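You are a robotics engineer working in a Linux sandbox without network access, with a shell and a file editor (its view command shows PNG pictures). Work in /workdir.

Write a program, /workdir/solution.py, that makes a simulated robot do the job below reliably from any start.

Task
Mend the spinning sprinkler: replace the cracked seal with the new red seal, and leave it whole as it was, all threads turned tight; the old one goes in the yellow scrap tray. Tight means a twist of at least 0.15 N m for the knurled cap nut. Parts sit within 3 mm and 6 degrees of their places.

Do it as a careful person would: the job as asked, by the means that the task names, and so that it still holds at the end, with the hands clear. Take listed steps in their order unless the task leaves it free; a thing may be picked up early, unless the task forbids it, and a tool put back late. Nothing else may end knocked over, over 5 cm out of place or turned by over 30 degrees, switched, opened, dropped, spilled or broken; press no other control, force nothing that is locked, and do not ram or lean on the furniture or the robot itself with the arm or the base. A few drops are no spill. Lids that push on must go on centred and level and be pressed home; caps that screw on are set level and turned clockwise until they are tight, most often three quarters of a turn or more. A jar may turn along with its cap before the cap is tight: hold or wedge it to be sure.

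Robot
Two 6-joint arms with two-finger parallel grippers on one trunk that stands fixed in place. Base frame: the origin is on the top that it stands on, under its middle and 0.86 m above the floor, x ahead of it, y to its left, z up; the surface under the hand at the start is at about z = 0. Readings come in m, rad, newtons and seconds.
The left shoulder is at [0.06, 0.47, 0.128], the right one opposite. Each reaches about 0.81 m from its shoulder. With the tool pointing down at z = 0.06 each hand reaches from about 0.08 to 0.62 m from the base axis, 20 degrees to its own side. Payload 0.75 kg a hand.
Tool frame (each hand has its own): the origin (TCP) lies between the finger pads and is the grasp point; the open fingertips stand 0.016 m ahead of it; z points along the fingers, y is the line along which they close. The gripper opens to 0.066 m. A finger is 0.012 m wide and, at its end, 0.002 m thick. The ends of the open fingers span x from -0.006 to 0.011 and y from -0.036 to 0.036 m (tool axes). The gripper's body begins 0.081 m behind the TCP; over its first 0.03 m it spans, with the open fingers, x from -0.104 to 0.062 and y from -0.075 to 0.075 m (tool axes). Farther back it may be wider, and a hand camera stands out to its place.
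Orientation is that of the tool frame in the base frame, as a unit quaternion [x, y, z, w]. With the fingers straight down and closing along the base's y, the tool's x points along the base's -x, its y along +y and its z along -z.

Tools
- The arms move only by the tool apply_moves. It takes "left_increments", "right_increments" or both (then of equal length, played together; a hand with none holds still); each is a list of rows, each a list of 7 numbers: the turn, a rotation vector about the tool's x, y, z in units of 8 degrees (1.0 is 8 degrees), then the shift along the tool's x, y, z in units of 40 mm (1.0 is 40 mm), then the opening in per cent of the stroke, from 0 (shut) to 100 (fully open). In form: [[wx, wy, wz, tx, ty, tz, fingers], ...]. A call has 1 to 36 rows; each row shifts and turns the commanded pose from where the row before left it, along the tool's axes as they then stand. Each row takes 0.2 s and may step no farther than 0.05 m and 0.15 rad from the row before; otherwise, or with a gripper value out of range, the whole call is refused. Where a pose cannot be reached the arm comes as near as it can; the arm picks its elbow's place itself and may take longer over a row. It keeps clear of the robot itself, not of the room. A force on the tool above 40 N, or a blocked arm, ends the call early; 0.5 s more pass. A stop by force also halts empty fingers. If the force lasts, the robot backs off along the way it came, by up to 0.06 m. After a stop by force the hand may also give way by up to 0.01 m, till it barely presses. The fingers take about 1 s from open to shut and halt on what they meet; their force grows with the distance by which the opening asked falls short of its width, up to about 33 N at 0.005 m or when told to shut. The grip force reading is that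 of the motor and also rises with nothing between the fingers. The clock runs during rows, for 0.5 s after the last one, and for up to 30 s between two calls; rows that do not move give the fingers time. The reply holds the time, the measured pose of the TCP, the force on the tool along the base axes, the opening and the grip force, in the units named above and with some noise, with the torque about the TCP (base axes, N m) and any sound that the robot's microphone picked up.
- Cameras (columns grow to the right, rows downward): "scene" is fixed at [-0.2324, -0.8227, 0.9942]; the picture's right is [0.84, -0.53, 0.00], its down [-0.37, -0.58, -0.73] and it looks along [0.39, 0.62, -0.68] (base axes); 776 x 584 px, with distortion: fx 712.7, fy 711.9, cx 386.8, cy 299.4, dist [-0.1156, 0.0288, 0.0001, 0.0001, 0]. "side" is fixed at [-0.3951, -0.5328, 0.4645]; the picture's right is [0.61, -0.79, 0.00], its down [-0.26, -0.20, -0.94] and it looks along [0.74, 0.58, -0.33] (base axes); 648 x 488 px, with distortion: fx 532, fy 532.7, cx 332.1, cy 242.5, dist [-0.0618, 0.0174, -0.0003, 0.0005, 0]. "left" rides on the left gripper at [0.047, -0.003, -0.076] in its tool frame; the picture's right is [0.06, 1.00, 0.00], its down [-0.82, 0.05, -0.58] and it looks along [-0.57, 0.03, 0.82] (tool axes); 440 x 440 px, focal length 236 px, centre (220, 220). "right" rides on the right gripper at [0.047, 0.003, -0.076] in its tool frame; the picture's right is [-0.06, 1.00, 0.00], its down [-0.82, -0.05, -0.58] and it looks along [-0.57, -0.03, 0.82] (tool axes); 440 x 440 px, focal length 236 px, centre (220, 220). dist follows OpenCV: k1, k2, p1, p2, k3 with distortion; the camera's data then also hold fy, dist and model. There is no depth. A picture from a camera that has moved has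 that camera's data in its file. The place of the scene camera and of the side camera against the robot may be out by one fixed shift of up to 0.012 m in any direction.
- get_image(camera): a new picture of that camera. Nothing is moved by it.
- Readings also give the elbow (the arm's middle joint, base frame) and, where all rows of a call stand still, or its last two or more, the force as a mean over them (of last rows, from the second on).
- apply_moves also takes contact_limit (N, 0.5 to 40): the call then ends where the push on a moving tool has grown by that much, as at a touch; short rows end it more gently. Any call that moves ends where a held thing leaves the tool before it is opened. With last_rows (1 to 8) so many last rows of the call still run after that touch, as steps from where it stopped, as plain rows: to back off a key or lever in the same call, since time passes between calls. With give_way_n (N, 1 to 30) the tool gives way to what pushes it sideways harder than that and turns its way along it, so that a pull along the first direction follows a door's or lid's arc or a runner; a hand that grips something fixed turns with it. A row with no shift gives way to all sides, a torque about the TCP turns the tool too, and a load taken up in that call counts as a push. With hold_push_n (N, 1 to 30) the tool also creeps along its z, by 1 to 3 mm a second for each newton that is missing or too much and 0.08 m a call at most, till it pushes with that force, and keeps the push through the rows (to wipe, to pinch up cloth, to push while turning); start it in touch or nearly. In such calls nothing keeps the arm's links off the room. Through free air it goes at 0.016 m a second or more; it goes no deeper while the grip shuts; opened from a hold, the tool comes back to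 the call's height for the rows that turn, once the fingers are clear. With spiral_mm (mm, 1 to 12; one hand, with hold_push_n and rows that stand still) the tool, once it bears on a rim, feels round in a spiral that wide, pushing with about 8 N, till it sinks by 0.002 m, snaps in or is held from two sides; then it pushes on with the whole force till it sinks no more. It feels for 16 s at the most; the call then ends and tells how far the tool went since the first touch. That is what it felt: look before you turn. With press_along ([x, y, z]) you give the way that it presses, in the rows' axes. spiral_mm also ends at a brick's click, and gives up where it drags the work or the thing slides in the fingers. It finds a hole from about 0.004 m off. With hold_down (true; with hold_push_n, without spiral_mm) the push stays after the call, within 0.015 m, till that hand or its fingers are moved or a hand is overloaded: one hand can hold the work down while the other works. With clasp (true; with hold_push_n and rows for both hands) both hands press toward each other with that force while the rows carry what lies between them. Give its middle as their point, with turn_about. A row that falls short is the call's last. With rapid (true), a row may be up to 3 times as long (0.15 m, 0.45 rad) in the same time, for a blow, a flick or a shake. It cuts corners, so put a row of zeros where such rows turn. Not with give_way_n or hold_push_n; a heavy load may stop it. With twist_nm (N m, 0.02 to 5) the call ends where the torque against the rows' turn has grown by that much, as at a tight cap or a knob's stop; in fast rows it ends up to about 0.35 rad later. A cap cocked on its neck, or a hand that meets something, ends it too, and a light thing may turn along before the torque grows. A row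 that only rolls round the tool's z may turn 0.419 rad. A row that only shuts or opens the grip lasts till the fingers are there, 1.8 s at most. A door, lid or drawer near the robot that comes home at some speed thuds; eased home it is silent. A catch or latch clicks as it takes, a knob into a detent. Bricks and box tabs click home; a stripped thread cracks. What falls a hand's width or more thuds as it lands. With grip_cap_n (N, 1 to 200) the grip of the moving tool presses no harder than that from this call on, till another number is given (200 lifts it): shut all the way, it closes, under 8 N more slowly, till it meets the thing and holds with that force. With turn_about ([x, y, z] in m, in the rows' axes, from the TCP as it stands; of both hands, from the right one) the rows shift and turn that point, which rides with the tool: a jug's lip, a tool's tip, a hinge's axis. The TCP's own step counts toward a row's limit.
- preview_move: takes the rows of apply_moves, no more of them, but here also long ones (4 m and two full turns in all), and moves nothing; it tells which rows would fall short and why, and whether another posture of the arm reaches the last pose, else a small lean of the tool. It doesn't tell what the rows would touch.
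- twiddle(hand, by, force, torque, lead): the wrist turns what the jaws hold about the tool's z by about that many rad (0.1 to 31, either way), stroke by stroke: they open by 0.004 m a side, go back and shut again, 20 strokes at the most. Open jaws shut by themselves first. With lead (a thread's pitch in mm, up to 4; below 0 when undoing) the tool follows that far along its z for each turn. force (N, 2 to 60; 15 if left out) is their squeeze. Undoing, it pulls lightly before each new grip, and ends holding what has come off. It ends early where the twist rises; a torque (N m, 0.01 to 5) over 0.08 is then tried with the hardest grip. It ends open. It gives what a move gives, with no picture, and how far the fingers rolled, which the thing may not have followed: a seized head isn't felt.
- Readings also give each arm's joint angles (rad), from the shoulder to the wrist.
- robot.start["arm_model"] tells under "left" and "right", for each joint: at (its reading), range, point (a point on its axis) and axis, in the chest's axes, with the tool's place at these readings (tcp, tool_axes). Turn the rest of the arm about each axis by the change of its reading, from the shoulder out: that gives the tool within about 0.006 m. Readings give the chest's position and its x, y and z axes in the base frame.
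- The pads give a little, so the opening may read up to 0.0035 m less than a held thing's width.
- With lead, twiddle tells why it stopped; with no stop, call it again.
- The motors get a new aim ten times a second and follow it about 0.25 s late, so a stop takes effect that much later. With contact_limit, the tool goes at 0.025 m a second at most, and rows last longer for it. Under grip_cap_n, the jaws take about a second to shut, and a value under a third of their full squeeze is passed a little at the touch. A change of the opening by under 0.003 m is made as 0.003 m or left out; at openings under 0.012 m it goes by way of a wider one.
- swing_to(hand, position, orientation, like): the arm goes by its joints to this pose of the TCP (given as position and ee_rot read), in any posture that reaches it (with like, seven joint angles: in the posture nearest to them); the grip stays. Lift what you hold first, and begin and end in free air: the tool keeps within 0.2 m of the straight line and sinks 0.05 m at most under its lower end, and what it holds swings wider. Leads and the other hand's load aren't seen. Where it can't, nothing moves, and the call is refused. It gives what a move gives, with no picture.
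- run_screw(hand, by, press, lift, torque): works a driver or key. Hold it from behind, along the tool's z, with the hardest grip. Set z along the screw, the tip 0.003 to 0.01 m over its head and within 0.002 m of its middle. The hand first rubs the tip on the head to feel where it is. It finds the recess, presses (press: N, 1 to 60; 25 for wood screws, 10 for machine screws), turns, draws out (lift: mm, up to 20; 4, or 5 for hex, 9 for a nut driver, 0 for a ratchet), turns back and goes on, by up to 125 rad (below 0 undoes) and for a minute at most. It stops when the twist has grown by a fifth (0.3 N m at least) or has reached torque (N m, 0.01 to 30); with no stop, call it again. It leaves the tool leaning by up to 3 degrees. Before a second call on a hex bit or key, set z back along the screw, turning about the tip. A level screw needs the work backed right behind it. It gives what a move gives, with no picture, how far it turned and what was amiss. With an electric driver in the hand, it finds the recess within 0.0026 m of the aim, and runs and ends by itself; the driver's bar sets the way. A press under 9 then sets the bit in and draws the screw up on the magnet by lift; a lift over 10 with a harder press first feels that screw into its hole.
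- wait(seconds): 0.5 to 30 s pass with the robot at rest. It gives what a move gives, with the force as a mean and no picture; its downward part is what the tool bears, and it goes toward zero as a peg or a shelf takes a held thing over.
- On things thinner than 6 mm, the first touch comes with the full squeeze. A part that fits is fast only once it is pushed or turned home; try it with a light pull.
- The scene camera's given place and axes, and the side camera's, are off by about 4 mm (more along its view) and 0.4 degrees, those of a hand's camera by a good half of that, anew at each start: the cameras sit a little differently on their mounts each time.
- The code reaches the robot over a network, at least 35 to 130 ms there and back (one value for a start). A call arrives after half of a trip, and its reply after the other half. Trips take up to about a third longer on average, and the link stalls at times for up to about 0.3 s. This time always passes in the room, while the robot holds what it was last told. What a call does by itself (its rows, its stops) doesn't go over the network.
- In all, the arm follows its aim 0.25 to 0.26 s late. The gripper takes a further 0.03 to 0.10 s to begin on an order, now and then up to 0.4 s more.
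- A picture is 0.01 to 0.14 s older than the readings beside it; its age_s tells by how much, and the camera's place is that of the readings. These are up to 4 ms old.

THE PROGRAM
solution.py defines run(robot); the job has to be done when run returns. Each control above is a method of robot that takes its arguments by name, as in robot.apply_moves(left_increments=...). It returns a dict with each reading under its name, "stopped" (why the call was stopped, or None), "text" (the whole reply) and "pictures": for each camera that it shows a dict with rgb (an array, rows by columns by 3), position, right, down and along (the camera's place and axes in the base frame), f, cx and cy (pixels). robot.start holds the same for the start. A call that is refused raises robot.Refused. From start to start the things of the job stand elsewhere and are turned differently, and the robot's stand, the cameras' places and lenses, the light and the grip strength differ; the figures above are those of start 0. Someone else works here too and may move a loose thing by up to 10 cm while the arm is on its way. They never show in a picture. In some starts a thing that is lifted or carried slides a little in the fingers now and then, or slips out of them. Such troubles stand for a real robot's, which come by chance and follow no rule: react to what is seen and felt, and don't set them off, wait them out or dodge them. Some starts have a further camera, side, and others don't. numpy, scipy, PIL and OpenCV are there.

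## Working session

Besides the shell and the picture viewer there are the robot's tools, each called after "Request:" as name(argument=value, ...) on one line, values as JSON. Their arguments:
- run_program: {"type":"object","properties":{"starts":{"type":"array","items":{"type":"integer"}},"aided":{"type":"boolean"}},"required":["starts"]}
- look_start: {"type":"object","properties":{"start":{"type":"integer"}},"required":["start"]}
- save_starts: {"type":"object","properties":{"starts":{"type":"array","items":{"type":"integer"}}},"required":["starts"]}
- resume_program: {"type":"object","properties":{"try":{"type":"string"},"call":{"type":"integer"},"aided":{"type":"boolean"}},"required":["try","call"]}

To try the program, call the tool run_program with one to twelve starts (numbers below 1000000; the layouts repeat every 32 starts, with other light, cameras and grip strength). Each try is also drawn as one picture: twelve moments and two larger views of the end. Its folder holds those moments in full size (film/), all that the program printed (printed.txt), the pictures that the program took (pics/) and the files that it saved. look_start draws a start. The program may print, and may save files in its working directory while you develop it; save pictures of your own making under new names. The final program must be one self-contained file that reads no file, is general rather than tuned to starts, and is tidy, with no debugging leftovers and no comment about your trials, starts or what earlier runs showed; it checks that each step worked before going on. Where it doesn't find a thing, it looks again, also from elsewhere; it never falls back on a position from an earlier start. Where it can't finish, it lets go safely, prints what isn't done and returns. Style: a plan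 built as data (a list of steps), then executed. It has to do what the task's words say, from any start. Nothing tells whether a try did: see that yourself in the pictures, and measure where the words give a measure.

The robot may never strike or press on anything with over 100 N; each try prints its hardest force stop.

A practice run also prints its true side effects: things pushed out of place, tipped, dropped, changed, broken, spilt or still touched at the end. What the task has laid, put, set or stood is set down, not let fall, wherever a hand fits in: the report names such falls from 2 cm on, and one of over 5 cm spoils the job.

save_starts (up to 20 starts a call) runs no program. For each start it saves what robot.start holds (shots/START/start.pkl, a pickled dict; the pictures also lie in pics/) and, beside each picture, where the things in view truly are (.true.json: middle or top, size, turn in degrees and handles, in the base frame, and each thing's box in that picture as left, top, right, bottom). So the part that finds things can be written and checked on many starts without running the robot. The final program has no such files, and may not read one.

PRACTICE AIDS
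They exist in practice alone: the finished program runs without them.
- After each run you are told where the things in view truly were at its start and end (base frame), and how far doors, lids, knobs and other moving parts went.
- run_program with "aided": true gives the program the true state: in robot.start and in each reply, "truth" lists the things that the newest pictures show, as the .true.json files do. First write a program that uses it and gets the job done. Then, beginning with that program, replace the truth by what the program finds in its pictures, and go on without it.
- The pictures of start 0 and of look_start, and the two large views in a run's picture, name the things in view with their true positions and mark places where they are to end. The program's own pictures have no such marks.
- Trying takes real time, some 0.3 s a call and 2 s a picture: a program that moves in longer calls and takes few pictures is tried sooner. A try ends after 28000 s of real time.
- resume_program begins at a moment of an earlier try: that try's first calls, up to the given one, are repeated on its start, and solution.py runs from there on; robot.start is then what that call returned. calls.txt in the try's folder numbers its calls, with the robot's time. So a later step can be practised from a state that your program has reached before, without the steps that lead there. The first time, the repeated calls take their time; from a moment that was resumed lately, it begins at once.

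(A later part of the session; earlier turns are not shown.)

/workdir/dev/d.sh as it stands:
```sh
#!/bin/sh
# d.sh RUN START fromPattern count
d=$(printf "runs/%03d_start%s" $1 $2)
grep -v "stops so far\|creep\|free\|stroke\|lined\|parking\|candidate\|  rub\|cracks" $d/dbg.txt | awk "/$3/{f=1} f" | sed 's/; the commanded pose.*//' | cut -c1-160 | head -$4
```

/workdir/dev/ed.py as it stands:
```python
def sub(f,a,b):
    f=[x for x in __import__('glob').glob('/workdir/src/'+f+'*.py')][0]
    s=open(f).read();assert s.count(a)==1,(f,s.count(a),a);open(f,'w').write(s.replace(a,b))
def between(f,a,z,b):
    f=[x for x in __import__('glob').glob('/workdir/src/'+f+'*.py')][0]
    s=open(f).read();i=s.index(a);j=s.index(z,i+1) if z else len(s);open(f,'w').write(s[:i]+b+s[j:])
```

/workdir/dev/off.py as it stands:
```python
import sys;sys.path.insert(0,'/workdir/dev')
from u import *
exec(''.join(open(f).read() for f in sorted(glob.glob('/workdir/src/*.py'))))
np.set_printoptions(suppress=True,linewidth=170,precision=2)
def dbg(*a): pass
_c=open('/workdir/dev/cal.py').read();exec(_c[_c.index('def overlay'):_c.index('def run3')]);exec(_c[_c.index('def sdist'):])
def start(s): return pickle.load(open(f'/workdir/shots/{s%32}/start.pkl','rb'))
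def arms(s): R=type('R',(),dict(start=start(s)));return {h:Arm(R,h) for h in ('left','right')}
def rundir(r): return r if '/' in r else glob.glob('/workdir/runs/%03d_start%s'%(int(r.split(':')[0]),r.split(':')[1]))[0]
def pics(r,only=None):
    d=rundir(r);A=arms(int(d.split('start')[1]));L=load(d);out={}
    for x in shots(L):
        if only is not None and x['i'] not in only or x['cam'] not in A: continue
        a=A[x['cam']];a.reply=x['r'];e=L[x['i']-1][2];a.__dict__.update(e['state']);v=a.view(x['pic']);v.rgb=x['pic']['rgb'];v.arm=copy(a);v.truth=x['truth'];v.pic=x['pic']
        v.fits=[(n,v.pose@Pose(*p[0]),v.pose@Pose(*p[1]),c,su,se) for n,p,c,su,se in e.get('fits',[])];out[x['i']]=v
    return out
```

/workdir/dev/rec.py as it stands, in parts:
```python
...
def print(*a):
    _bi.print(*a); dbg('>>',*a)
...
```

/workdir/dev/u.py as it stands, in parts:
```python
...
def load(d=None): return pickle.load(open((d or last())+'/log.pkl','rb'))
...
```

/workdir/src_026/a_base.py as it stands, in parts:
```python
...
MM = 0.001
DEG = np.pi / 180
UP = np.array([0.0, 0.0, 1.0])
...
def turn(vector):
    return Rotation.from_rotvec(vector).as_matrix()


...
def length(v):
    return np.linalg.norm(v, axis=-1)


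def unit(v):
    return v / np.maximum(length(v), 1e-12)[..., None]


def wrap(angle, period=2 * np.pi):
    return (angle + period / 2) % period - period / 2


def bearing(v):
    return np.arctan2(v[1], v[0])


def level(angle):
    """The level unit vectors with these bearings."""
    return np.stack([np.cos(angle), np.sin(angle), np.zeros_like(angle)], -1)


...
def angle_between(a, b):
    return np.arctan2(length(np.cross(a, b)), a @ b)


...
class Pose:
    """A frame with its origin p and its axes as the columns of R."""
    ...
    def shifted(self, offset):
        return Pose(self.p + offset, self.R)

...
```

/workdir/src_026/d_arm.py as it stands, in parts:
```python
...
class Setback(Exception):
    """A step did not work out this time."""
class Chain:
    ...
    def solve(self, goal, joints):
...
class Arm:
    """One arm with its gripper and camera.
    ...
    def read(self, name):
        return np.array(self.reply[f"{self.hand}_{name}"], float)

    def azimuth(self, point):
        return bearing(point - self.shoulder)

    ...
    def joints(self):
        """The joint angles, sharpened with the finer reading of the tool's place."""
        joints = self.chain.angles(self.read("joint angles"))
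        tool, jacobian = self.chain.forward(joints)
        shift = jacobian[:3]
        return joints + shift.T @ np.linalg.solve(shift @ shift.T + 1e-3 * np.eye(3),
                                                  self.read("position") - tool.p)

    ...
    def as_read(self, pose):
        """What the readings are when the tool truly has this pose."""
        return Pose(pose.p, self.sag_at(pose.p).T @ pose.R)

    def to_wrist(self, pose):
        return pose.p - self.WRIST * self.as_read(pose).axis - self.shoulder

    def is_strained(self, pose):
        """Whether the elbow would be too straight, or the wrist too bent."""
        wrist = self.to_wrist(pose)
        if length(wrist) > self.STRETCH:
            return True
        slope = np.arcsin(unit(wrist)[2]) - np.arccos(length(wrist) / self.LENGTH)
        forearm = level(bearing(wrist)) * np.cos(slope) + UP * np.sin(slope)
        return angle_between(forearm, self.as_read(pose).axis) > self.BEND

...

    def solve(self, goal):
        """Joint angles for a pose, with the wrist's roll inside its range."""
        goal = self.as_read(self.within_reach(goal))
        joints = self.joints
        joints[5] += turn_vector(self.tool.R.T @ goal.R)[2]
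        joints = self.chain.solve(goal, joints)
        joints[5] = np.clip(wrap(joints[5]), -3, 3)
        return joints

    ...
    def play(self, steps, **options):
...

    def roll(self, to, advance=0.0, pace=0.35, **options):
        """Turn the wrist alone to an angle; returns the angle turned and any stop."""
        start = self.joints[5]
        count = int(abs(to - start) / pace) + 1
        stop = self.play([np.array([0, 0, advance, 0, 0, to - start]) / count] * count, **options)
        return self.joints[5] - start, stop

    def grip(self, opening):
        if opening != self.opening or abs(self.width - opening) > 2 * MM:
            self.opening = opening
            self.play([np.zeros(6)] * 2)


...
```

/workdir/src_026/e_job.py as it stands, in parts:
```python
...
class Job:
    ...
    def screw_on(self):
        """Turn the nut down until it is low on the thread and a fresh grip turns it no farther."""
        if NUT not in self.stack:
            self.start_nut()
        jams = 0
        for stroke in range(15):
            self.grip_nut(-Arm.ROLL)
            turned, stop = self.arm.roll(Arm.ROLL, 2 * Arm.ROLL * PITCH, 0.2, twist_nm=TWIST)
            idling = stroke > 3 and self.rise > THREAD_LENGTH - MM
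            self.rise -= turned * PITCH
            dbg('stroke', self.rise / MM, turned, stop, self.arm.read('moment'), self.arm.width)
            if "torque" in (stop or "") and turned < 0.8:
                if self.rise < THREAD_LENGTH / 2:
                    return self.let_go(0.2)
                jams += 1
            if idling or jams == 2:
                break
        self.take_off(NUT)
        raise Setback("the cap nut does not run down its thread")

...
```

```bash
cd /workdir && dev/d.sh 27 65 "unscrew" 30; echo ...; dev/d.sh 27 65 "screw the cap nut tight" 110
```

```text
[12] ===== unscrew the cap nut and set it aside 20.1
[17] sight right [198.11 -54.75   2.8 ] [0.69 0.2 ] [0.82 0.83]
[22] sight right [196.92 -52.33   3.01] [0.13 0.15] [0.79 0.84]
[22] on spindle cap nut [-0.02 -0.11  0.7 ] [0.9  0.55]
[27] grip cap nut 0.0262 32.6
[31] TRUE capnut 199 -55 137 -130 0 |
[31] sight right [196.69 -52.55   2.64] [ 0.09 -0.11] [0.73 0.77]
[31] on spindle cap nut [-0.04  0.06  1.78] [0.57 0.61]
[35] grip cap nut 0.0265 33.2
[39] TRUE capnut 199 -55 138 -169 0 |
[39] sight right [196.63 -52.59   2.56] [-0.03  0.05] [0.74 0.78]
[39] on spindle cap nut [-0.07  0.05  3.23] [0.62 0.61]
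[42] grip cap nut 0.027 32.5
[46] TRUE capnut 199 -55 140 152 0 |
[46] sight right [196.87 -52.57   2.85] [-0.01  0.02] [0.74 0.81]
[46] on spindle cap nut [-0.11  0.02  4.34] [0.7  0.62]
[51] grip cap nut 0.027 33.1
[55] TRUE capnut 199 -55 141 110 0 |
[55] sight right [196.57 -52.37   2.67] [-0.01 -0.02] [0.73 0.77]
[55] on spindle cap nut [-0.09  0.1   5.71] [0.58 0.64]
[56] grip cap nut 0.027 32.8
[60] TRUE capnut 199 -55 142 69 0 |
[60] sight right [196.56 -52.51   2.71] [-0.03  0.04] [0.75 0.77]
[60] on spindle cap nut [-0.01  0.08  7.12] [0.52 0.66]
[61] grip cap nut 0.0267 33.2
[65] TRUE capnut 199 -55 143 20 0 |
[65] sight right [196.73 -52.63   2.77] [ 0.04 -0.05] [0.74 0.78]
[65] on spindle cap nut [-0.   -0.15 10.6 ] [0.43 0.69]
[67] grip cap nut 0.026 33.8
[74] TRUE capnut 198 -56 165 -20 1 |
...
[439] ===== screw the cap nut tight 638.3
[442] find cap nut [1.] [ 272.6  -360.98    1.73] [-0.04  0.03]
[443] stance [100.   0.  nan] 0.035
[446] find cap nut [0.98] [ 273.83 -359.67    5.56] [ 0.23 -0.02]
[448] find cap nut [0.95] [ 273.34 -359.46    4.02] [ 0.25 -0.02]
[462] grip cap nut 0.027 33.0
[464] TRUE capnut 271 -359 29 -143 0 |
[464] held cap nut [ 0.07 -0.09 23.18] [0. 0.] [0.97 0.78]
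[465] TEXT ['stopped in row 6 (right hand): the held thing left the tool
[465] >> screw the cap nut tight: the right arm was stopped: stopped in row 6 (right hand): the held thing left the tool
[465] ===== screw the cap nut tight 673.9
[473] TRUE capnut 352 -310 -3 -138 40 | sprlea 470 -332 0 -75 0 |
[473] sight right [197.94 -54.41   3.56] [ 0. -0.] [0.64 1.  ]
[473] on spindle cap nut [0. 0. 5.] [0. 0.]
[476] find cap nut [0.75] [ 352.12 -314.61    6.95] [25.9  16.66]
[478] find cap nut [0.72] [ 352.27 -311.65   10.08] [32.03 17.54]
[479] stance [  0.26 -25.    40.  ] -0.12
[479] stance [ 0.26 40.   40.  ] -0.02
[482] stance [  0.1 -25.   40. ] -0.12
[482] stance [ 0.1 40.  40. ] -0.02
[484] stance [  0.02 -25.    40.  ] -0.12
[484] stance [ 0.02 40.   40.  ] -0.02
[496] grip cap nut 0.0265 33.0
[497] TEXT ['right hand out of reach, approached as far as the arm can: row 7 (row 7: joint 4 at its end (1 is at the shoulder); short by 0.003 m and 0.105 rad)
[497] >> screw the cap nut tight: row 1 steps farther than a row can; nothing moved
[497] ===== screw the cap nut tight 753.0
[498] stance [-82.  40.] 0.044
[499] TEXT ['right hand out of reach, approached as far as the arm can: row 9 (row 9: joint 4 at its end (1 is at the shoulder); short by 0.024 m and 0.017 rad)
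[517] TEXT ['right hand out of reach, approached as far as the arm can: row 6 (row 6: joint 4 at its end (1 is at the shoulder); short by 0.0 m and 0.07 rad)']
[518] TRUE capnut 282 -360 0 132 0 | sprlea 472 -331 0 -76 0 |
[518] find cap nut [1.] [ 270.8  -366.42    0.64] [-0.05 -0.02]
[519] stance [90.  0. nan] 0.031
[520] TEXT ['right hand out of reach, approached as far as the arm can: row 6 (row 6: joint 4 at its end (1 is at the shoulder); short by 0.001 m and 0.07 rad)'
[521] TEXT ['right hand out of reach, approached as far as the arm can: row 5 (row 5: joint 4 at its end (1 is at the shoulder); short by 0.012 m and 0.07 rad)'
[522] find cap nut [1.] [ 271.82 -364.35    4.3 ] [ 0.01 -0.02]
[523] TEXT ['right hand out of reach, approached as far as the arm can: row 3 (row 3: joint 4 at its end (1 is at the shoulder); short by 0.025 m and 0.087 rad)
[524] find cap nut [0.97] [ 273.13 -363.68    5.18] [ 0.08 -0.01]
[525] TEXT ['right hand out of reach, approached as far as the arm can: row 4 (row 4: joint 4 at its end (1 is at the shoulder); short by 0.009 m and 0.052 rad)
[526] TEXT ['right hand out of reach, approached as far as the arm can: row 9 (row 9: joint 4 at its end (1 is at the shoulder); short by 0.001 m and 0.052 rad)
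[543] TEXT ['right hand out of reach, approached as far as the arm can: row 8 (row 8: joint 4 at its end (1 is at the shoulder); short by 0.001 m and 0.052 rad)
[544] TEXT ['right hand out of reach, approached as far as the arm can: row 7 (row 7: joint 4 at its end (1 is at the shoulder); short by 0.001 m and 0.052 rad)
[545] TEXT ['right hand out of reach, approached as far as the arm can: row 9 (row 9: joint 4 at its end (1 is at the shoulder); short by 0.001 m and 0.052 rad)
[547] grip cap nut 0.0267 32.9
[548] TEXT ['right hand out of reach, approached as far as the arm can: row 1 (row 1: joint 4 at its end (1 is at the shoulder); short by 0.009 m and 0.052 rad)
[549] TRUE capnut 278 -361 0 131 0 |
[549] held cap nut [-1.17  0.14 24.5 ] [-0.07 -1.26] [0.93 0.79]
[551] TEXT ['right hand out of reach, approached as far as the arm can: row 16 (row 16: joint 4 at its end (1 is at the shoulder); short by 0.003 m and 0.07 rad
[553] TEXT ['right hand out of reach, approached as far as the arm can: row 14 (row 14: joint 4 at its end (1 is at the shoulder); short by 0.007 m and 0.07 rad
[554] TRUE capnut 252 -135 194 26 10 |
[554] held cap nut [-2.44  0.22 25.08] [-0.07 -1.26] [0.88 0.82]
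[554] sight right [197.53 -57.98   1.57] [0.88 1.24] [0.69 0.65]
[555] TEXT ['right hand out of reach, approached as far as the arm can: row 6 (row 6: joint 4 at its end (1 is at the shoulder); short by 0.005 m and 0.07 rad)'
[556] TRUE capnut 225 -91 178 53 8 |
[556] held cap nut [-2.64  0.34 25.45] [-0.07 -1.26] [0.66 0.82]
[556] sight right [196.1  -58.5    2.18] [-0.18  0.07] [0.71 0.73]
[556] >> screw the cap nut tight: the sprinkler is no longer where it was
[556] ===== screw the cap nut tight 884.7
[559] TEXT ['right hand out of reach, approached as far as the arm can: row 3 (row 3: joint 4 at its end (1 is at the shoulder); short by 0.013 m and 0.122 rad)
[560] TEXT ['right hand out of reach, approached as far as the arm can: row 2 (row 2: joint 4 at its end (1 is at the shoulder); short by 0.007 m and 0.07 rad)'
[561] TRUE capnut 211 -53 194 69 7 |
[561] held cap nut [-2.59  0.26 25.85] [-0.07 -1.26] [0.83 0.81]
[561] sight right [194.99 -59.12   2.65] [-0.05 -0.09] [0.79 0.78]
[562] TEXT ['right hand out of reach, approached as far as the arm can: row 5 (row 5: joint 4 at its end (1 is at the shoulder); short by 0.008 m and 0.07 rad)'
[563] TRUE capnut 203 -55 180 72 7 |
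[563] held cap nut [-2.72  0.13 26.  ] [-0.07 -1.26] [0.83 0.83]
[563] sight right [195.12 -59.68   2.74] [-0.02 -0.02] [0.79 0.72]
[564] TEXT ['right hand out of reach, approached as far as the arm can: row 4 (row 4: joint 4 at its end (1 is at the shoulder); short by 0.005 m and 0.052 rad)
[565] TEXT ['right hand out of reach, approached as far as the arm can: row 4 (row 4: joint 4 at its end (1 is at the shoulder); short by 0.002 m and 0.052 rad)
[566] TEXT ['right hand out of reach, approached as far as the arm can: row 4 (row 4: joint 4 at its end (1 is at the shoulder); short by 0.001 m and 0.052 rad)
[567] TEXT ['right hand out of reach, approached as far as the arm can: row 4 (row 4: joint 4 at its end (1 is at the shoulder); short by 0.001 m and 0.052 rad)
[568] TEXT ['right hand out of reach, approached as far as the arm can: row 4 (row 4: joint 4 at its end (1 is at the shoulder); short by 0.001 m and 0.052 rad)
[569] TEXT ['right hand out of reach, approached as far as the arm can: row 4 (row 4: joint 4 at its end (1 is at the shoulder); short by 0.0 m and 0.052 rad)']
[570] TRUE capnut 198 -56 154 75 7 |
[570] held cap nut [-2.59  0.14 25.82] [-0.07 -1.26] [0.85 0.83]
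[570] sight right [194.84 -59.92   2.21] [-0.02  0.02] [0.78 0.58]
[571] TEXT ['right hand out of reach, approached as far as the arm can: row 4 (row 4: joint 4 at its end (1 is at the shoulder); short by 0.001 m and 0.052 rad)
[572] TEXT ['right hand out of reach, approached as far as the arm can: row 4 (row 4: joint 4 at its end (1 is at the shoulder); short by 0.001 m and 0.052 rad)
[573] TEXT ['right hand out of reach, approached as far as the arm can: row 4 (row 4: joint 4 at its end (1 is at the shoulder); short by 0.0 m and 0.052 rad)']
[574] TEXT ['right hand out of reach, approached as far as the arm can: row 6 (row 6: joint 4 at its end (1 is at the shoulder); short by 0.0 m and 0.052 rad)']
[575] TEXT ['right hand out of reach, approached as far as the arm can: row 4 (row 4: joint 4 at its end (1 is at the shoulder); short by 0.001 m and 0.052 rad)
[576] TEXT ['right hand out of reach, approached as far as the arm can: row 4 (row 4: joint 4 at its end (1 is at the shoulder); short by 0.0 m and 0.052 rad)']
[577] TEXT ['right hand out of reach, approached as far as the arm can: row 6 (row 6: joint 4 at its end (1 is at the shoulder); short by 0.0 m and 0.052 rad)']
[580] nut rests 145.57590252356624
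[581] TRUE capnut 202 -58 144 74 6 |
[588] TRUE capnut 404 -108 0 67 89 |
[588] sight right [195.07 -59.76   2.05] [-0.03 -0.11] [0.83 0.72]
[588] on spindle cap nut [-0.02 -0.    8.81] [0.02 0.66]
[589] TEXT ['right hand out of reach, approached as far as the arm can: row 12 (row 12: joint 4 at its end (1 is at the shoulder); short by 0.0 m and 0.052 rad)
[590] TEXT ['right hand out of reach, approached as far as the arm can: row 4 (row 4: joint 4 at its end (1 is at the shoulder); short by 0.001 m and 0.052 rad)
[591] TEXT ['right hand out of reach, approached as far as the arm can: row 4 (row 4: joint 4 at its end (1 is at the shoulder); short by 0.001 m and 0.052 rad)
[592] TEXT ['right hand out of reach, approached as far as the arm can: row 4 (row 4: joint 4 at its end (1 is at the shoulder); short by 0.001 m and 0.052 rad)
[593] TEXT ['right hand out of reach, approached as far as the arm can: row 4 (row 4: joint 4 at its end (1 is at the shoulder); short by 0.001 m and 0.052 rad)
[594] TEXT ['right hand out of reach, approached as far as the arm can: row 4 (row 4: joint 4 at its end (1 is at the shoulder); short by 0.0 m and 0.052 rad)']
[595] grip cap nut 0.0 23.7
[595] >> screw the cap nut tight: the fingers missed the cap nut
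[595] ===== screw the cap nut tight 940.2
[602] TEXT ['right hand out of reach, approached as far as the arm can: row 24 (row 24: joint 4 at its end (1 is at the shoulder); short by 0.0 m and 0.07 rad)'
[604] sight right [196.33 -59.48   4.48] [-0.  0.] [0.7  0.99]
[604] on spindle cap nut [0. 0. 5.] [0. 0.]
[606] TEXT ['right hand out of reach, approached as far as the arm can: row 6 (row 6: joint 4 at its end (1 is at the shoulder); short by 0.001 m and 0.07 rad)'
[607] find cap nut [0.45] None None
[609] TEXT ['right hand out of reach, approached as far as the arm can: row 6 (row 6: joint 4, 5 at its end (1 is at the shoulder); short by 0.011 m and 0.07 ra
[610] find cap nut [0.8] [ 406.54 -125.85    4.88] [-50.55  26.98]
[611] TEXT ['right hand out of reach, approached as far as the arm can: row 3 (row 3: joint 4, 5 at its end (1 is at the shoulder); short by 0.021 m and 0.0 rad
[612] TEXT ['right hand out of reach, approached as far as the arm can: row 16 (row 16: joint 4, 5 at its end (1 is at the shoulder); short by 0.007 m and 0.122
[614] TEXT ['right hand out of reach, approached as far as the arm can: row 16 (row 16: joint 4 at its end (1 is at the shoulder); short by 0.003 m and 0.07 rad
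[615] find cap nut [0.64] [ 406.25 -118.86    4.03] [-51.95  24.17]
[616] stance [109.65 -25.    40.  ] -0.06
[616] stance [109.65 -25.    40.  ] -0.06
[617] TEXT ['right hand out of reach, approached as far as the arm can: row 1 (row 1: joint 4, 5 at its end (1 is at the shoulder); short by 0.009 m and 0.0 rad
```

View /workdir/runs/027_start65/film.png

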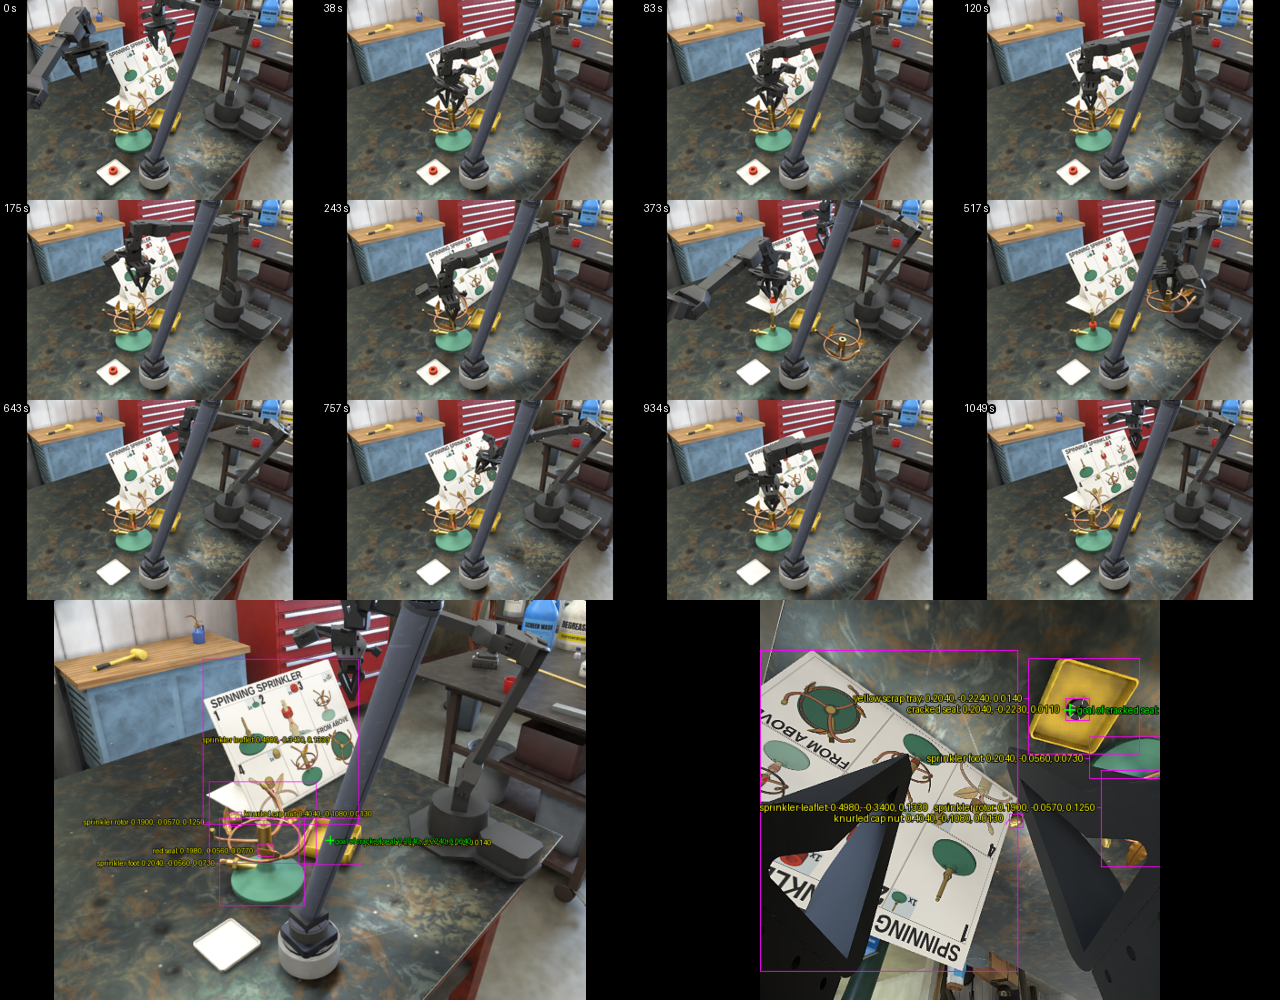

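```bash
cd /workdir && cat > /tmp/t.py <<'E'
exec(open('/workdir/dev/off.py').read())
L=load(rundir('27:65'))
for i in list(range(478,503))+[517,520,521,553]:
    n,k,a=L[i-1]
    if 'right_position' in a: print(i,n,len(k.get('right_increments',[])),np.array(a['right_position'])*1000,np.array(a['right_joint angles']),(a['text'].split('\n')[0][:100] if i in (497,499) else ''))
m=start(1)['arm_model']['right'];print(m['range'])
E
python3 /tmp/t.py; dev/d.sh 27 65 "^.74" 30
```

```text
479 apply_moves 2 [ 327.1 -331.3  239.3] [ 0.46 -0.2   0.    1.76  0.02  1.57 -0.02] 
480 apply_moves 10 [ 345.9 -315.4  236.3] [ 0.47 -0.54  0.    2.2   0.05  0.78 -0.04] 
481 apply_moves 9 [ 348.5 -313.   101.8] [ 0.47 -0.34  0.    2.55  0.18  0.22 -0.18] 
483 apply_moves 12 [ 348.1 -311.8   58.4] [ 0.49 -0.2   0.    2.62  1.4   0.02 -1.39] 
485 apply_moves 7 [ 345.5 -316.2   53.6] [ 0.47 -0.2   0.    2.63  1.62  0.04 -1.63] 
486 apply_moves 36 [ 345.9 -315.6   50.7] [ 0.47 -0.18  0.    2.63  1.98  0.05 -1.98] 
487 apply_moves 18 [ 347.1 -316.8   48.4] [ 0.46 -0.17  0.    2.63  2.11  0.05 -2.12] 
488 apply_moves 36 [ 348.4 -316.1   44.2] [ 0.46 -0.15  0.    2.63  2.44  0.07 -2.45] 
489 apply_moves 1 [ 348.3 -316.2   44.1] [ 0.46 -0.15  0.    2.63  2.44  0.07 -2.45] 
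490 apply_moves 24 [ 348.5 -316.6   38.4] [ 0.46 -0.13  0.    2.64  2.6   0.1  -2.62] 
491 apply_moves 20 [ 349.2 -317.6   34.1] [ 0.46 -0.11  0.    2.65  2.77  0.12 -2.78] 
492 apply_moves 11 [ 349.5 -317.4   29.7] [ 0.46 -0.09  0.    2.65  2.83  0.13 -2.85] 
493 apply_moves 11 [ 349.8 -317.4   24.7] [ 0.46 -0.07  0.    2.65  2.88  0.16 -2.9 ] 
494 apply_moves 7 [ 351.  -316.4   25.9] [ 0.46 -0.07  0.    2.66  2.88  0.18 -2.9 ] 
495 apply_moves 7 [ 347.3 -317.    23.4] [ 0.47 -0.07  0.    2.67  2.97  0.17 -2.98] 
496 apply_moves 2 [ 347.  -316.7   23.4] [ 0.47 -0.07  0.    2.67  2.96  0.17 -2.96] 
497 apply_moves 36 [ 347.  -318.7   23.3] [ 0.48 -0.07  0.    2.66  3.07  0.15 -2.4 ] time_s: 753.0
498 apply_moves 2 [ 347.  -318.7   23.5] [ 0.48 -0.07  0.    2.66  3.07  0.15 -2.4 ] 
499 apply_moves 12 [ 349.5 -318.4  168.5] [ 0.5  -0.48  0.    2.4   3.07 -0.51 -2.38] time_s: 756.6
500 apply_moves 14 [ 264.2 -354.1  240.2] [ 1.03 -0.35  0.    2.04  2.52 -1.71 -1.17] 
501 apply_moves 10 [ 268.1 -356.5   65. ] [ 1.02 -0.07  0.    2.42  2.45 -1.18 -0.77] 
502 apply_moves 4 [ 266.6 -354.6   37.6] [ 1.02  0.02  0.    2.45  2.43 -1.09 -0.69] 
517 apply_moves 11 [ 248.4 -371.4  238.9] [ 0.56 -0.48  0.    2.    3.06 -1.64  2.63] 
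520 apply_moves 12 [ 257.3 -369.6  239.5] [ 0.54 -0.45  0.    1.97  3.06 -1.63  2.24] 
521 apply_moves 9 [ 262.  -368.2  179.3] [ 0.54 -0.43  0.    2.16  3.06 -1.41  1.99] 
553 apply_moves 22 [ 244.8 -139.5  222.4] [ 1.1   0.04  0.    1.54  3.06 -1.53 -2.29] 
[[-3.05433, 3.05433], [-1.81514, 1.22173], [0.0, 0.0], [0.03491, 3.10669], [-3.05433, 3.05433], [-1.8326, 2.19911], [-3.05433, 3.05433]]
[74] TRUE capnut 198 -56 165 -20 1 |
[74] held cap nut [ 1.02 -0.05 22.68] [0. 0.] [0.8  0.73]
[74] stance [88.  0.] 0.031
[75] TEXT ['stopped in row 5 (right hand): the held thing left the tool
[75] >> unscrew the cap nut and set it aside: the right arm was stopped: stopped in row 5 (right hand): the held thing left the tool
[75] ===== unscrew the cap nut and set it aside 128.0
[82] TRUE capnut 199 -55 145 -12 0 |
[82] sight right [199.03 -54.82   3.35] [-0. -0.] [0.66 1.  ]
[82] on spindle cap nut [-0.27  0.15  8.4 ] [0.88 0.57]
[86] sight right [198.37 -54.76   3.13] [-0.16 -0.  ] [0.85 0.81]
[90] sight right [196.97 -52.33   3.06] [0.12 0.08] [0.79 0.85]
[90] on spindle cap nut [-0.03 -0.12  9.61] [0.92 0.62]
[92] grip cap nut 0.026 32.7
[93] TEXT ['stopped in row 7 (right hand): the held thing left the tool
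[96] TRUE sprfoo 204 -57 0 -90 2 | sprrot 190 -58 83 -90 2 | capnut 198 -61 146 0 4 | crasea 198 -57 72 -90 2 |
[96] sight right [195.82 -56.28   4.31] [-0.15 -0.15] [0.56 0.68]
[96] >> unscrew the cap nut and set it aside: the hand is not over the spindle
[96] ===== unscrew the cap nut and set it aside 160.3
[103] TRUE sprfoo 204 -55 0 -89 0 | sprrot 190 -54 84 -90 0 | capnut 198 -55 145 6 0 | crasea 198 -55 70 -90 0 |
[103] sight right [197.98 -55.43   3.39] [-0. -0.] [0.62 1.  ]
[103] on spindle cap nut [-0.27  0.14  8.95] [0.92 0.6 ]
[107] sight right [197.87 -54.96   3.3 ] [0.09 0.08] [0.81 0.83]
[111] sight right [196.56 -52.65   3.18] [0.07 0.13] [0.78 0.85]
[111] on spindle cap nut [-0.09 -0.12  9.92] [0.89 0.62]
[114] grip cap nut 0.027 32.8
[121] TRUE capnut 198 -56 165 -34 1 |
[121] held cap nut [-0.27 -0.04 22.08] [-0.  0.] [0.83 0.79]
[121] stance [88.  0.] 0.031
[140] TRUE capnut 273 -360 0 -144 0 |
[140] find cap nut [1.] [ 272.74 -361.12    1.68] [-0.03 -0.  ]
```

```bash
cd /workdir && cat > /tmp/t.py <<'E'
exec(open('/workdir/dev/off.py').read())
L=load(rundir('27:65'))
for i in list(range(66,78))+list(range(88,100)):
    n,k,a=L[i-1]
    if 'right_position' in a: print(i,n,len(k.get('right_increments',[])),np.array(a['right_position'])*1000,np.array(a['right_joint angles']),a['right_wrist_force'],a['right_width'],(a['stopped'] or '')[:60])
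E
python3 /tmp/t.py; python3 dev/show.py 27:65:90,96,103 440 - raw
```

```text
66 apply_moves 4 [196.6 -53.4 170.1] [1.24 0.26 0.   1.42 0.03 1.44 2.79] [3.8, 13.4, 2.4] 0.038 
67 apply_moves 2 [196.9 -53.5 170.1] [1.24 0.26 0.   1.42 0.04 1.44 2.79] [2.0, 6.1, -0.7] 0.026 
68 apply_moves 16 [196.9 -53.9 171.4] [ 1.24  0.26  0.    1.42  0.03  1.44 -2.78] [1.8, 5.2, 0.2] 0.026 
69 apply_moves 2 [197.  -53.7 175.5] [ 1.24  0.26  0.    1.41  0.04  1.45 -2.79] [2.4, 8.1, -1.5] 0.026 
70 apply_moves 2 [197.3 -53.9 175.9] [ 1.24  0.26  0.    1.41  0.04  1.45 -2.79] [0.4, 3.1, -4.5] 0.026 
71 apply_moves 2 [196.6 -54.5 176.2] [ 1.24  0.26  0.    1.41  0.04  1.45 -2.79] [-0.5, 1.3, -7.6] 0.026 
72 apply_moves 2 [196.9 -54.5 178.4] [ 1.24  0.25  0.    1.4   0.04  1.46 -2.79] [1.0, 0.7, -7.0] 0.026 
73 apply_moves 5 [196.5 -54.5 191.7] [ 1.24  0.25  0.    1.36  0.03  1.51 -2.8 ] [-3.0, -11.5, -5.0] 0.026 
75 apply_moves 5 [196.3 -55.2 238.3] [ 1.24  0.25  0.    1.2   0.03  1.66 -2.79] [0.1, 2.8, 0.8] 0.0 stopped in row 5 (right hand): the held thing left the tool;
76 apply_moves 2 [196.3 -55.3 238.3] [ 1.24  0.25  0.    1.2   0.03  1.66 -2.79] [1.7, 2.2, 1.1] 0.0 
77 apply_moves 2 [196.3 -55.3 238.2] [ 1.24  0.25  0.    1.2   0.04  1.66 -2.79] [1.1, 1.1, 0.0] 0.0 
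88 apply_moves 5 [198.6 -54.9 200.1] [ 1.24  0.26  0.    1.32  0.02  1.54 -0.  ] [6.3, 12.6, 3.6] 0.046 
89 apply_moves 9 [197.8 -54.5 200.2] [1.24 0.25 0.   1.33 0.02 1.53 2.79] [3.0, 7.8, 0.7] 0.046 
91 apply_moves 9 [196.8 -52.8 170.7] [1.24 0.27 0.   1.41 0.03 1.45 2.8 ] [0.6, 0.9, 4.0] 0.046 
92 apply_moves 2 [196.6 -52.8 168.9] [1.24 0.27 0.   1.41 0.03 1.45 2.8 ] [0.8, -0.6, 5.0] 0.026 
93 apply_moves 16 [176.5 -50.9 171.4] [1.27 0.27 0.   1.4  0.07 1.47 0.74] [-2.0, -2.5, -1.3] 0.0 stopped in row 7 (right hand): the held thing left the tool;
94 apply_moves 2 [174.7 -50.2 171.6] [1.27 0.27 0.   1.4  0.07 1.47 0.75] [-2.9, -1.2, 2.2] 0.038 
95 apply_moves 6 [175.9 -43.6 174.5] [1.28 0.27 0.   1.4  0.07 1.45 2.77] [1.5, 13.8, 4.3] 0.0385 
97 apply_moves 2 [175.9 -43.5 174.7] [1.28 0.27 0.   1.4  0.07 1.45 2.78] [1.5, 12.7, 3.1] 0.0382 
98 apply_moves 2 [175.7 -43.4 174.9] [1.28 0.27 0.   1.4  0.07 1.45 2.78] [0.7, 13.2, 3.1] 0.0382 
99 apply_moves 5 [177.8 -49.  209.1] [1.27 0.26 0.   1.3  0.06 1.57 2.8 ] [-0.5, 1.6, -5.3] 0.038 
```

View /workdir/v.png

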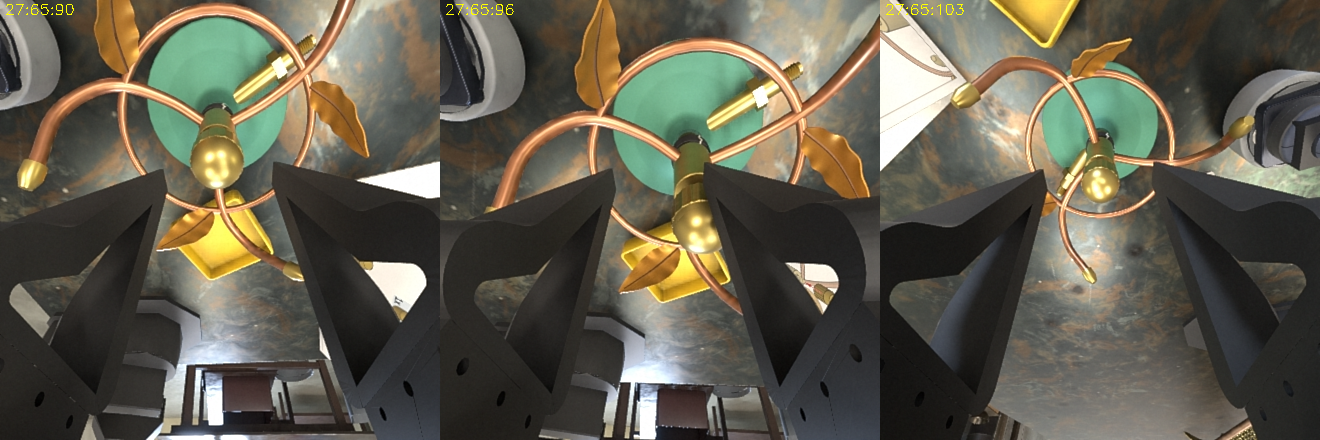

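```bash
cd /workdir && cat > /tmp/e.py <<'E'
exec(open('dev/ed.py').read())
between('d','    def is_strained','    def solve(self, goal):\n        """Joint','''    def forearm(self, pose, raised=0.0):
        """Which way the forearm points at a pose, if it is raised by an angle."""
        wrist = self.to_wrist(pose)
        slope = np.arcsin(unit(wrist)[2]) - np.arccos(min(length(wrist) / self.LENGTH, 1)) + raised
        return level(bearing(wrist)) * np.cos(slope) + UP * np.sin(slope)

    def is_strained(self, pose):
        """Whether the elbow would be too straight, or the wrist too bent."""
        return (length(self.to_wrist(pose)) > self.STRETCH
                or angle_between(self.forearm(pose), self.as_read(pose).axis) > self.BEND)

    def may_flip(self, pose):
        """Whether the wrist would be so straight that the forearm might roll over."""
        return self.forearm(pose, np.pi / 2) @ self.as_read(pose).axis > -0.2

    def reaches(self, pose):
        wrist = self.to_wrist(pose)
        roll = wrap(bearing(pose.R[:, 1]) - np.pi / 2 - bearing(wrist))
        return (length(wrist) > 0.2 and abs(roll) < 165 * DEG
                and not (self.is_strained(pose) or self.may_flip(pose)))

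    def within_reach(self, pose):
        """The pose, leaned and at last drawn in as far as the arm needs."""
        outward = level(self.azimuth(pose.p))
        lean = turn(np.cross(outward, UP) * 0.2 * DEG)
        while self.may_flip(pose) and pose.axis @ outward > 0:
            pose = Pose(pose.p, lean.T @ pose.R)
        while self.is_strained(pose) and pose.axis @ outward < 0.42:
            pose = Pose(pose.p, lean @ pose.R)
        while length(self.to_wrist(pose)) > self.STRETCH:
            pose = pose.shifted(-outward * MM)
        return pose

''')
between('d','    def roll(','    def grip(','''    def roll(self, to, advance=0.0, pace=0.35, **options):
        """Turn the wrist alone to an angle; returns how far, and whether a twist ended it."""
        start = self.joints[5]
        count = int(abs(to - start) / pace) + 1
        stop = self.play([np.array([0, 0, advance, 0, 0, to - start]) / count] * count, **options)
        if stop and "torque" not in stop:
            raise Setback(f"the {self.hand} wrist was stopped: {stop}")
        return self.joints[5] - start, bool(stop)

''')
sub('e','turned, stop = self.arm.roll(Arm.ROLL, 2','turned, resisted = self.arm.roll(Arm.ROLL, 2')
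sub('e',"turned, stop, self.arm.read('moment')","turned, resisted, self.arm.read('moment')")
sub('e','if "torque" in (stop or "") and turned < 0.8:','if resisted and turned < 0.8:')
E
python3 /tmp/e.py; for s in 43 14; do awk '/injected drop/{f=1} f' runs/026_start$s/dbg.txt | grep "find cracked\|>>\|stance\|TRUE" | cut -c1-120 | head -24; echo; done; grep "^\[183\]" runs/026_start43/dbg.txt
```

```text
[158] >> put the cracked seal in the scrap tray: the right arm was stopped: injected drop cracked seal-off[ 0.17 -0.06  
[165] TRUE crasea 314 -167 -5 -35 90 |
[168] find cracked seal [0.45] None None
[171] find cracked seal [0.6] None None
[173] find cracked seal [0.65] [ 301.42 -172.45    5.53] [-51.1   25.91]
[175] find cracked seal [0.57] [ 322.14 -174.59    4.65] [-6.24 56.95]
[179] find cracked seal [0.48] [ 323.03 -171.73    4.12] [-0.05  0.03]
[180] stance [ 4.  0. nan] 0.018
[183] find cracked seal [0.45] None None
[183] >> put the cracked seal in the scrap tray: the cracked seal is no longer where it was
[190] find cracked seal [0.45] None None
[193] find cracked seal [0.6] None None
[195] find cracked seal [0.6] None None
[197] find cracked seal [0.6] None None
[200] find cracked seal [0.6] None None
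[204] find cracked seal [0.75] [382.81  31.74   5.03] [ 0.73 57.29]
[210] find cracked seal [0.6] [385.64  50.39   0.86] [ 1.41 57.28]
[216] find cracked seal [0.49] [385.33  38.35   5.39] [ 0.03 -0.03]
[217] stance [ 0. 12. nan] 0.066
[219] find cracked seal [0.45] None None
[219] >> put the cracked seal in the scrap tray: the cracked seal is no longer where it was
[228] find cracked seal [0.5] [386.14  54.04   0.28] [0.03 0.  ]
[235] find cracked seal [0.45] None None
[238] find cracked seal [0.6] None None

[173] >> put the cracked seal in the scrap tray: the right arm was stopped: injected drop cracked seal-off[ 0.27 -0.04  
[180] TRUE crasea 311 -221 -1 -117 149 |
[183] find cracked seal [0.45] None None
[186] find cracked seal [0.6] None None
[188] find cracked seal [0.86] [ 311.57 -225.79    3.74] [-0.   -0.01]
[190] find cracked seal [0.8] [ 314.57 -223.79    3.59] [0. 0.]
[194] find cracked seal [0.72] [ 312.4  -222.97    3.94] [0.   0.01]
[195] stance [ 0.  0. nan] 0.108
[198] find cracked seal [0.45] None None
[198] >> put the cracked seal in the scrap tray: the cracked seal is no longer where it was
[205] find cracked seal [0.53] [ 311.89 -223.07    4.88] [0.   0.02]
[209] find cracked seal [0.48] [ 312.51 -222.79    3.38] [-0.02  0.01]
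[210] stance [ 0.  0. nan] 0.108
[213] find cracked seal [0.45] None None
[213] >> put the cracked seal in the scrap tray: the cracked seal is no longer where it was
[220] find cracked seal [0.45] None None
[223] find cracked seal [0.6] None None
[225] find cracked seal [0.6] None None
[227] find cracked seal [0.6] None None
[230] find cracked seal [0.6] None None
[234] find cracked seal [0.8] [394.44  36.77   1.36] [26.8  50.64]
[238] find cracked seal [0.62] [542.48  31.4   -1.85] [  2.27 -57.25]
[240] find cracked seal [0.45] None None
[243] find cracked seal [0.6] None None

[183]   cracks 0.2622142 [ 324.03 -179.73    6.  ]
[183]   candidate [ 311.16 -138.6 ] [0.08 0.81] [0.03 0.04] 0
[183]   candidate [ 305.53 -202.35] [0. 1.] [0.01 0.04] 0
[183]   candidate [ 328.03 -172.35] [0.56 1.  ] [0.04 0.14] 0
[183]   candidate [ 299.91 -149.85] [0.12 1.  ] [0.01 0.03] 0
[183]   candidate [ 303.66 -185.48] [0.12 1.  ] [-0.    0.03] 0
[183] find cracked seal [0.45] None None
[183] >> put the cracked seal in the scrap tray: the cracked seal is no longer where it was
[183] ===== put the cracked seal in the scrap tray 288.1
```

```bash
cd /workdir && for d in runs/01[5-9]* runs/02*; do grep -h "left the tool\|slipped out" $d/printed.txt | cut -d: -f1; done | sort | uniq -c; ls -d runs/01[5-9]* runs/02* | wc -l; for d in runs/01[5-9]* runs/02*; do awk -v d=$d '/>>.*(left the tool|slipped out)/{split($0,a,":");s=substr(a[1],1,32);f=1} f&&/TRUE/{print substr(d,6), s, substr($0,1,110);f=0}' $d/dbg.txt; done | sort -k4,6
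```

```text
      6 lift off the rotor and set it aside
      4 put the cracked seal in the scrap tray
      5 put the rotor back
      8 screw the cap nut tight
      6 unscrew the cap nut and set it aside
90
016_start8 [108] >> lift off the rotor and  [116] TRUE sprrot 326 -42 84 -85 0 |
017_start17 [117] >> lift off the rotor and  [125] TRUE sprrot 324 -89 84 -71 0 |
017_start20 [114] >> lift off the rotor and  [133] TRUE sprrot 125 -22 160 -89 0 |
018_start8 [117] >> lift off the rotor and  [125] TRUE sprrot 326 -43 84 -85 0 |
023_start18 [148] >> lift off the rotor and  [155] TRUE sprrot 136 -84 -6 -111 17 | crasea 158 -36 70 -111 0 |
024_start18 [115] >> lift off the rotor and  [123] TRUE sprrot 150 -33 84 -98 0 | crasea 158 -36 70 -99 0 |
018_start10 [139] >> put the cracked seal in [147] TRUE sprfoo 157 -94 0 -93 0 | crasea 152 -94 70 -90 0 |
020_start6 [144] >> put the cracked seal in [152] TRUE sprfoo 174 -55 0 -74 0 | crasea 169 -56 70 -57 0 |
026_start14 [152] >> put the cracked seal in [160] TRUE sprfoo 278 -13 0 -86 0 | crasea 272 -13 70 -80 0 |
027_start72 [147] >> put the cracked seal in [155] TRUE sprfoo 339 -45 0 -85 0 | crasea 333 -45 70 -84 0 |
015_start5 [253] >> put the rotor back [254] TRUE sprrot 337 -445 0 -141 0 |
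016_start14 [249] >> put the rotor back [257] TRUE sprrot 337 -434 0 -140 0 |
016_start14 [271] >> put the rotor back [279] TRUE sprrot 335 -437 0 -140 0 |
016_start7 [248] >> put the rotor back [257] TRUE sprrot -24 -206 0 -41 0 |
017_start21 [233] >> put the rotor back [241] TRUE sprrot 327 271 0 108 0 |
017_start17 [378] >> screw the cap nut tight [386] TRUE capnut 71 -195 0 -125 0 |
017_start21 [317] >> screw the cap nut tight [325] TRUE capnut 311 427 -4 100 90 |
017_start21 [414] >> screw the cap nut tight [422] TRUE capnut 269 472 -4 49 90 |
019_start29 [349] >> screw the cap nut tight [357] TRUE capnut -49 -260 0 -116 0 |
019_start8 [687] >> screw the cap nut tight [694] TRUE capnut 392 204 -4 -138 90 |
020_start6 [486] >> screw the cap nut tight [494] TRUE capnut 293 -545 0 -104 0 |
025_start23 [567] >> screw the cap nut tight [576] TRUE capnut 52 249 -4 -169 90 |
027_start65 [465] >> screw the cap nut tight [473] TRUE capnut 352 -310 -3 -138 40 | sprlea 470 -332 0 -75 0 |
015_start8 [93] >> unscrew the cap nut and  [94] TRUE capnut 335 -43 145 -37 0 | crasea 336 -43 70 -88 0 |
016_start8 [85] >> unscrew the cap nut and  [92] TRUE capnut 462 -259 0 56 89 |
016_start9 [98] >> unscrew the cap nut and  [106] TRUE sprfoo 303 24 0 -81 0 | sprrot 290 23 84 -82 0 | capnut 298 23 144 -72 0 | crasea 298 23 70 -82 0 |
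020_start27 [87] >> unscrew the cap nut and  [95] TRUE redsea 118 161 4 -72 0 | capnut 56 229 -4 81 90 | spadis 119 161 0 -72 0 |
020_start6 [83] >> unscrew the cap nut and  [91] TRUE capnut 317 -129 -6 -130 148 | sprlea 442 -154 0 -103 0 |
027_start65 [75] >> unscrew the cap nut and  [82] TRUE capnut 199 -55 145 -12 0 |
```

```bash
cd /workdir && grep -n "place_of" src/*.py | cut -c1-150
```

```text
src/c_parts.py:87:def place_of(pose):
src/e_job.py:108:        place, along, tilt = place_of(pose), bearing(pose.axis), pose.tilt
src/e_job.py:224:        dbg('find', thing.name, np.array([merit]), pose and place_of(pose) / MM, pose and pose.axis[:2] / DEG)
src/e_job.py:226:            self.places[thing] = place_of(pose)
src/e_job.py:257:            elif apart(place_of(pose), before) < 0.04:
src/e_job.py:383:            self.decoys[part].append(place_of(before))
src/e_job.py:384:        if pose is None or apart(place_of(pose), place_of(before)) > within:
src/e_job.py:391:            return self.carrying(place_of(pose) + UP * gap, heading)
src/e_job.py:412:        offset = at_height(place_of(pose) - self.places[SPRINKLER], 0)
src/e_job.py:537:        place = place_of(self.locate(part))
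```

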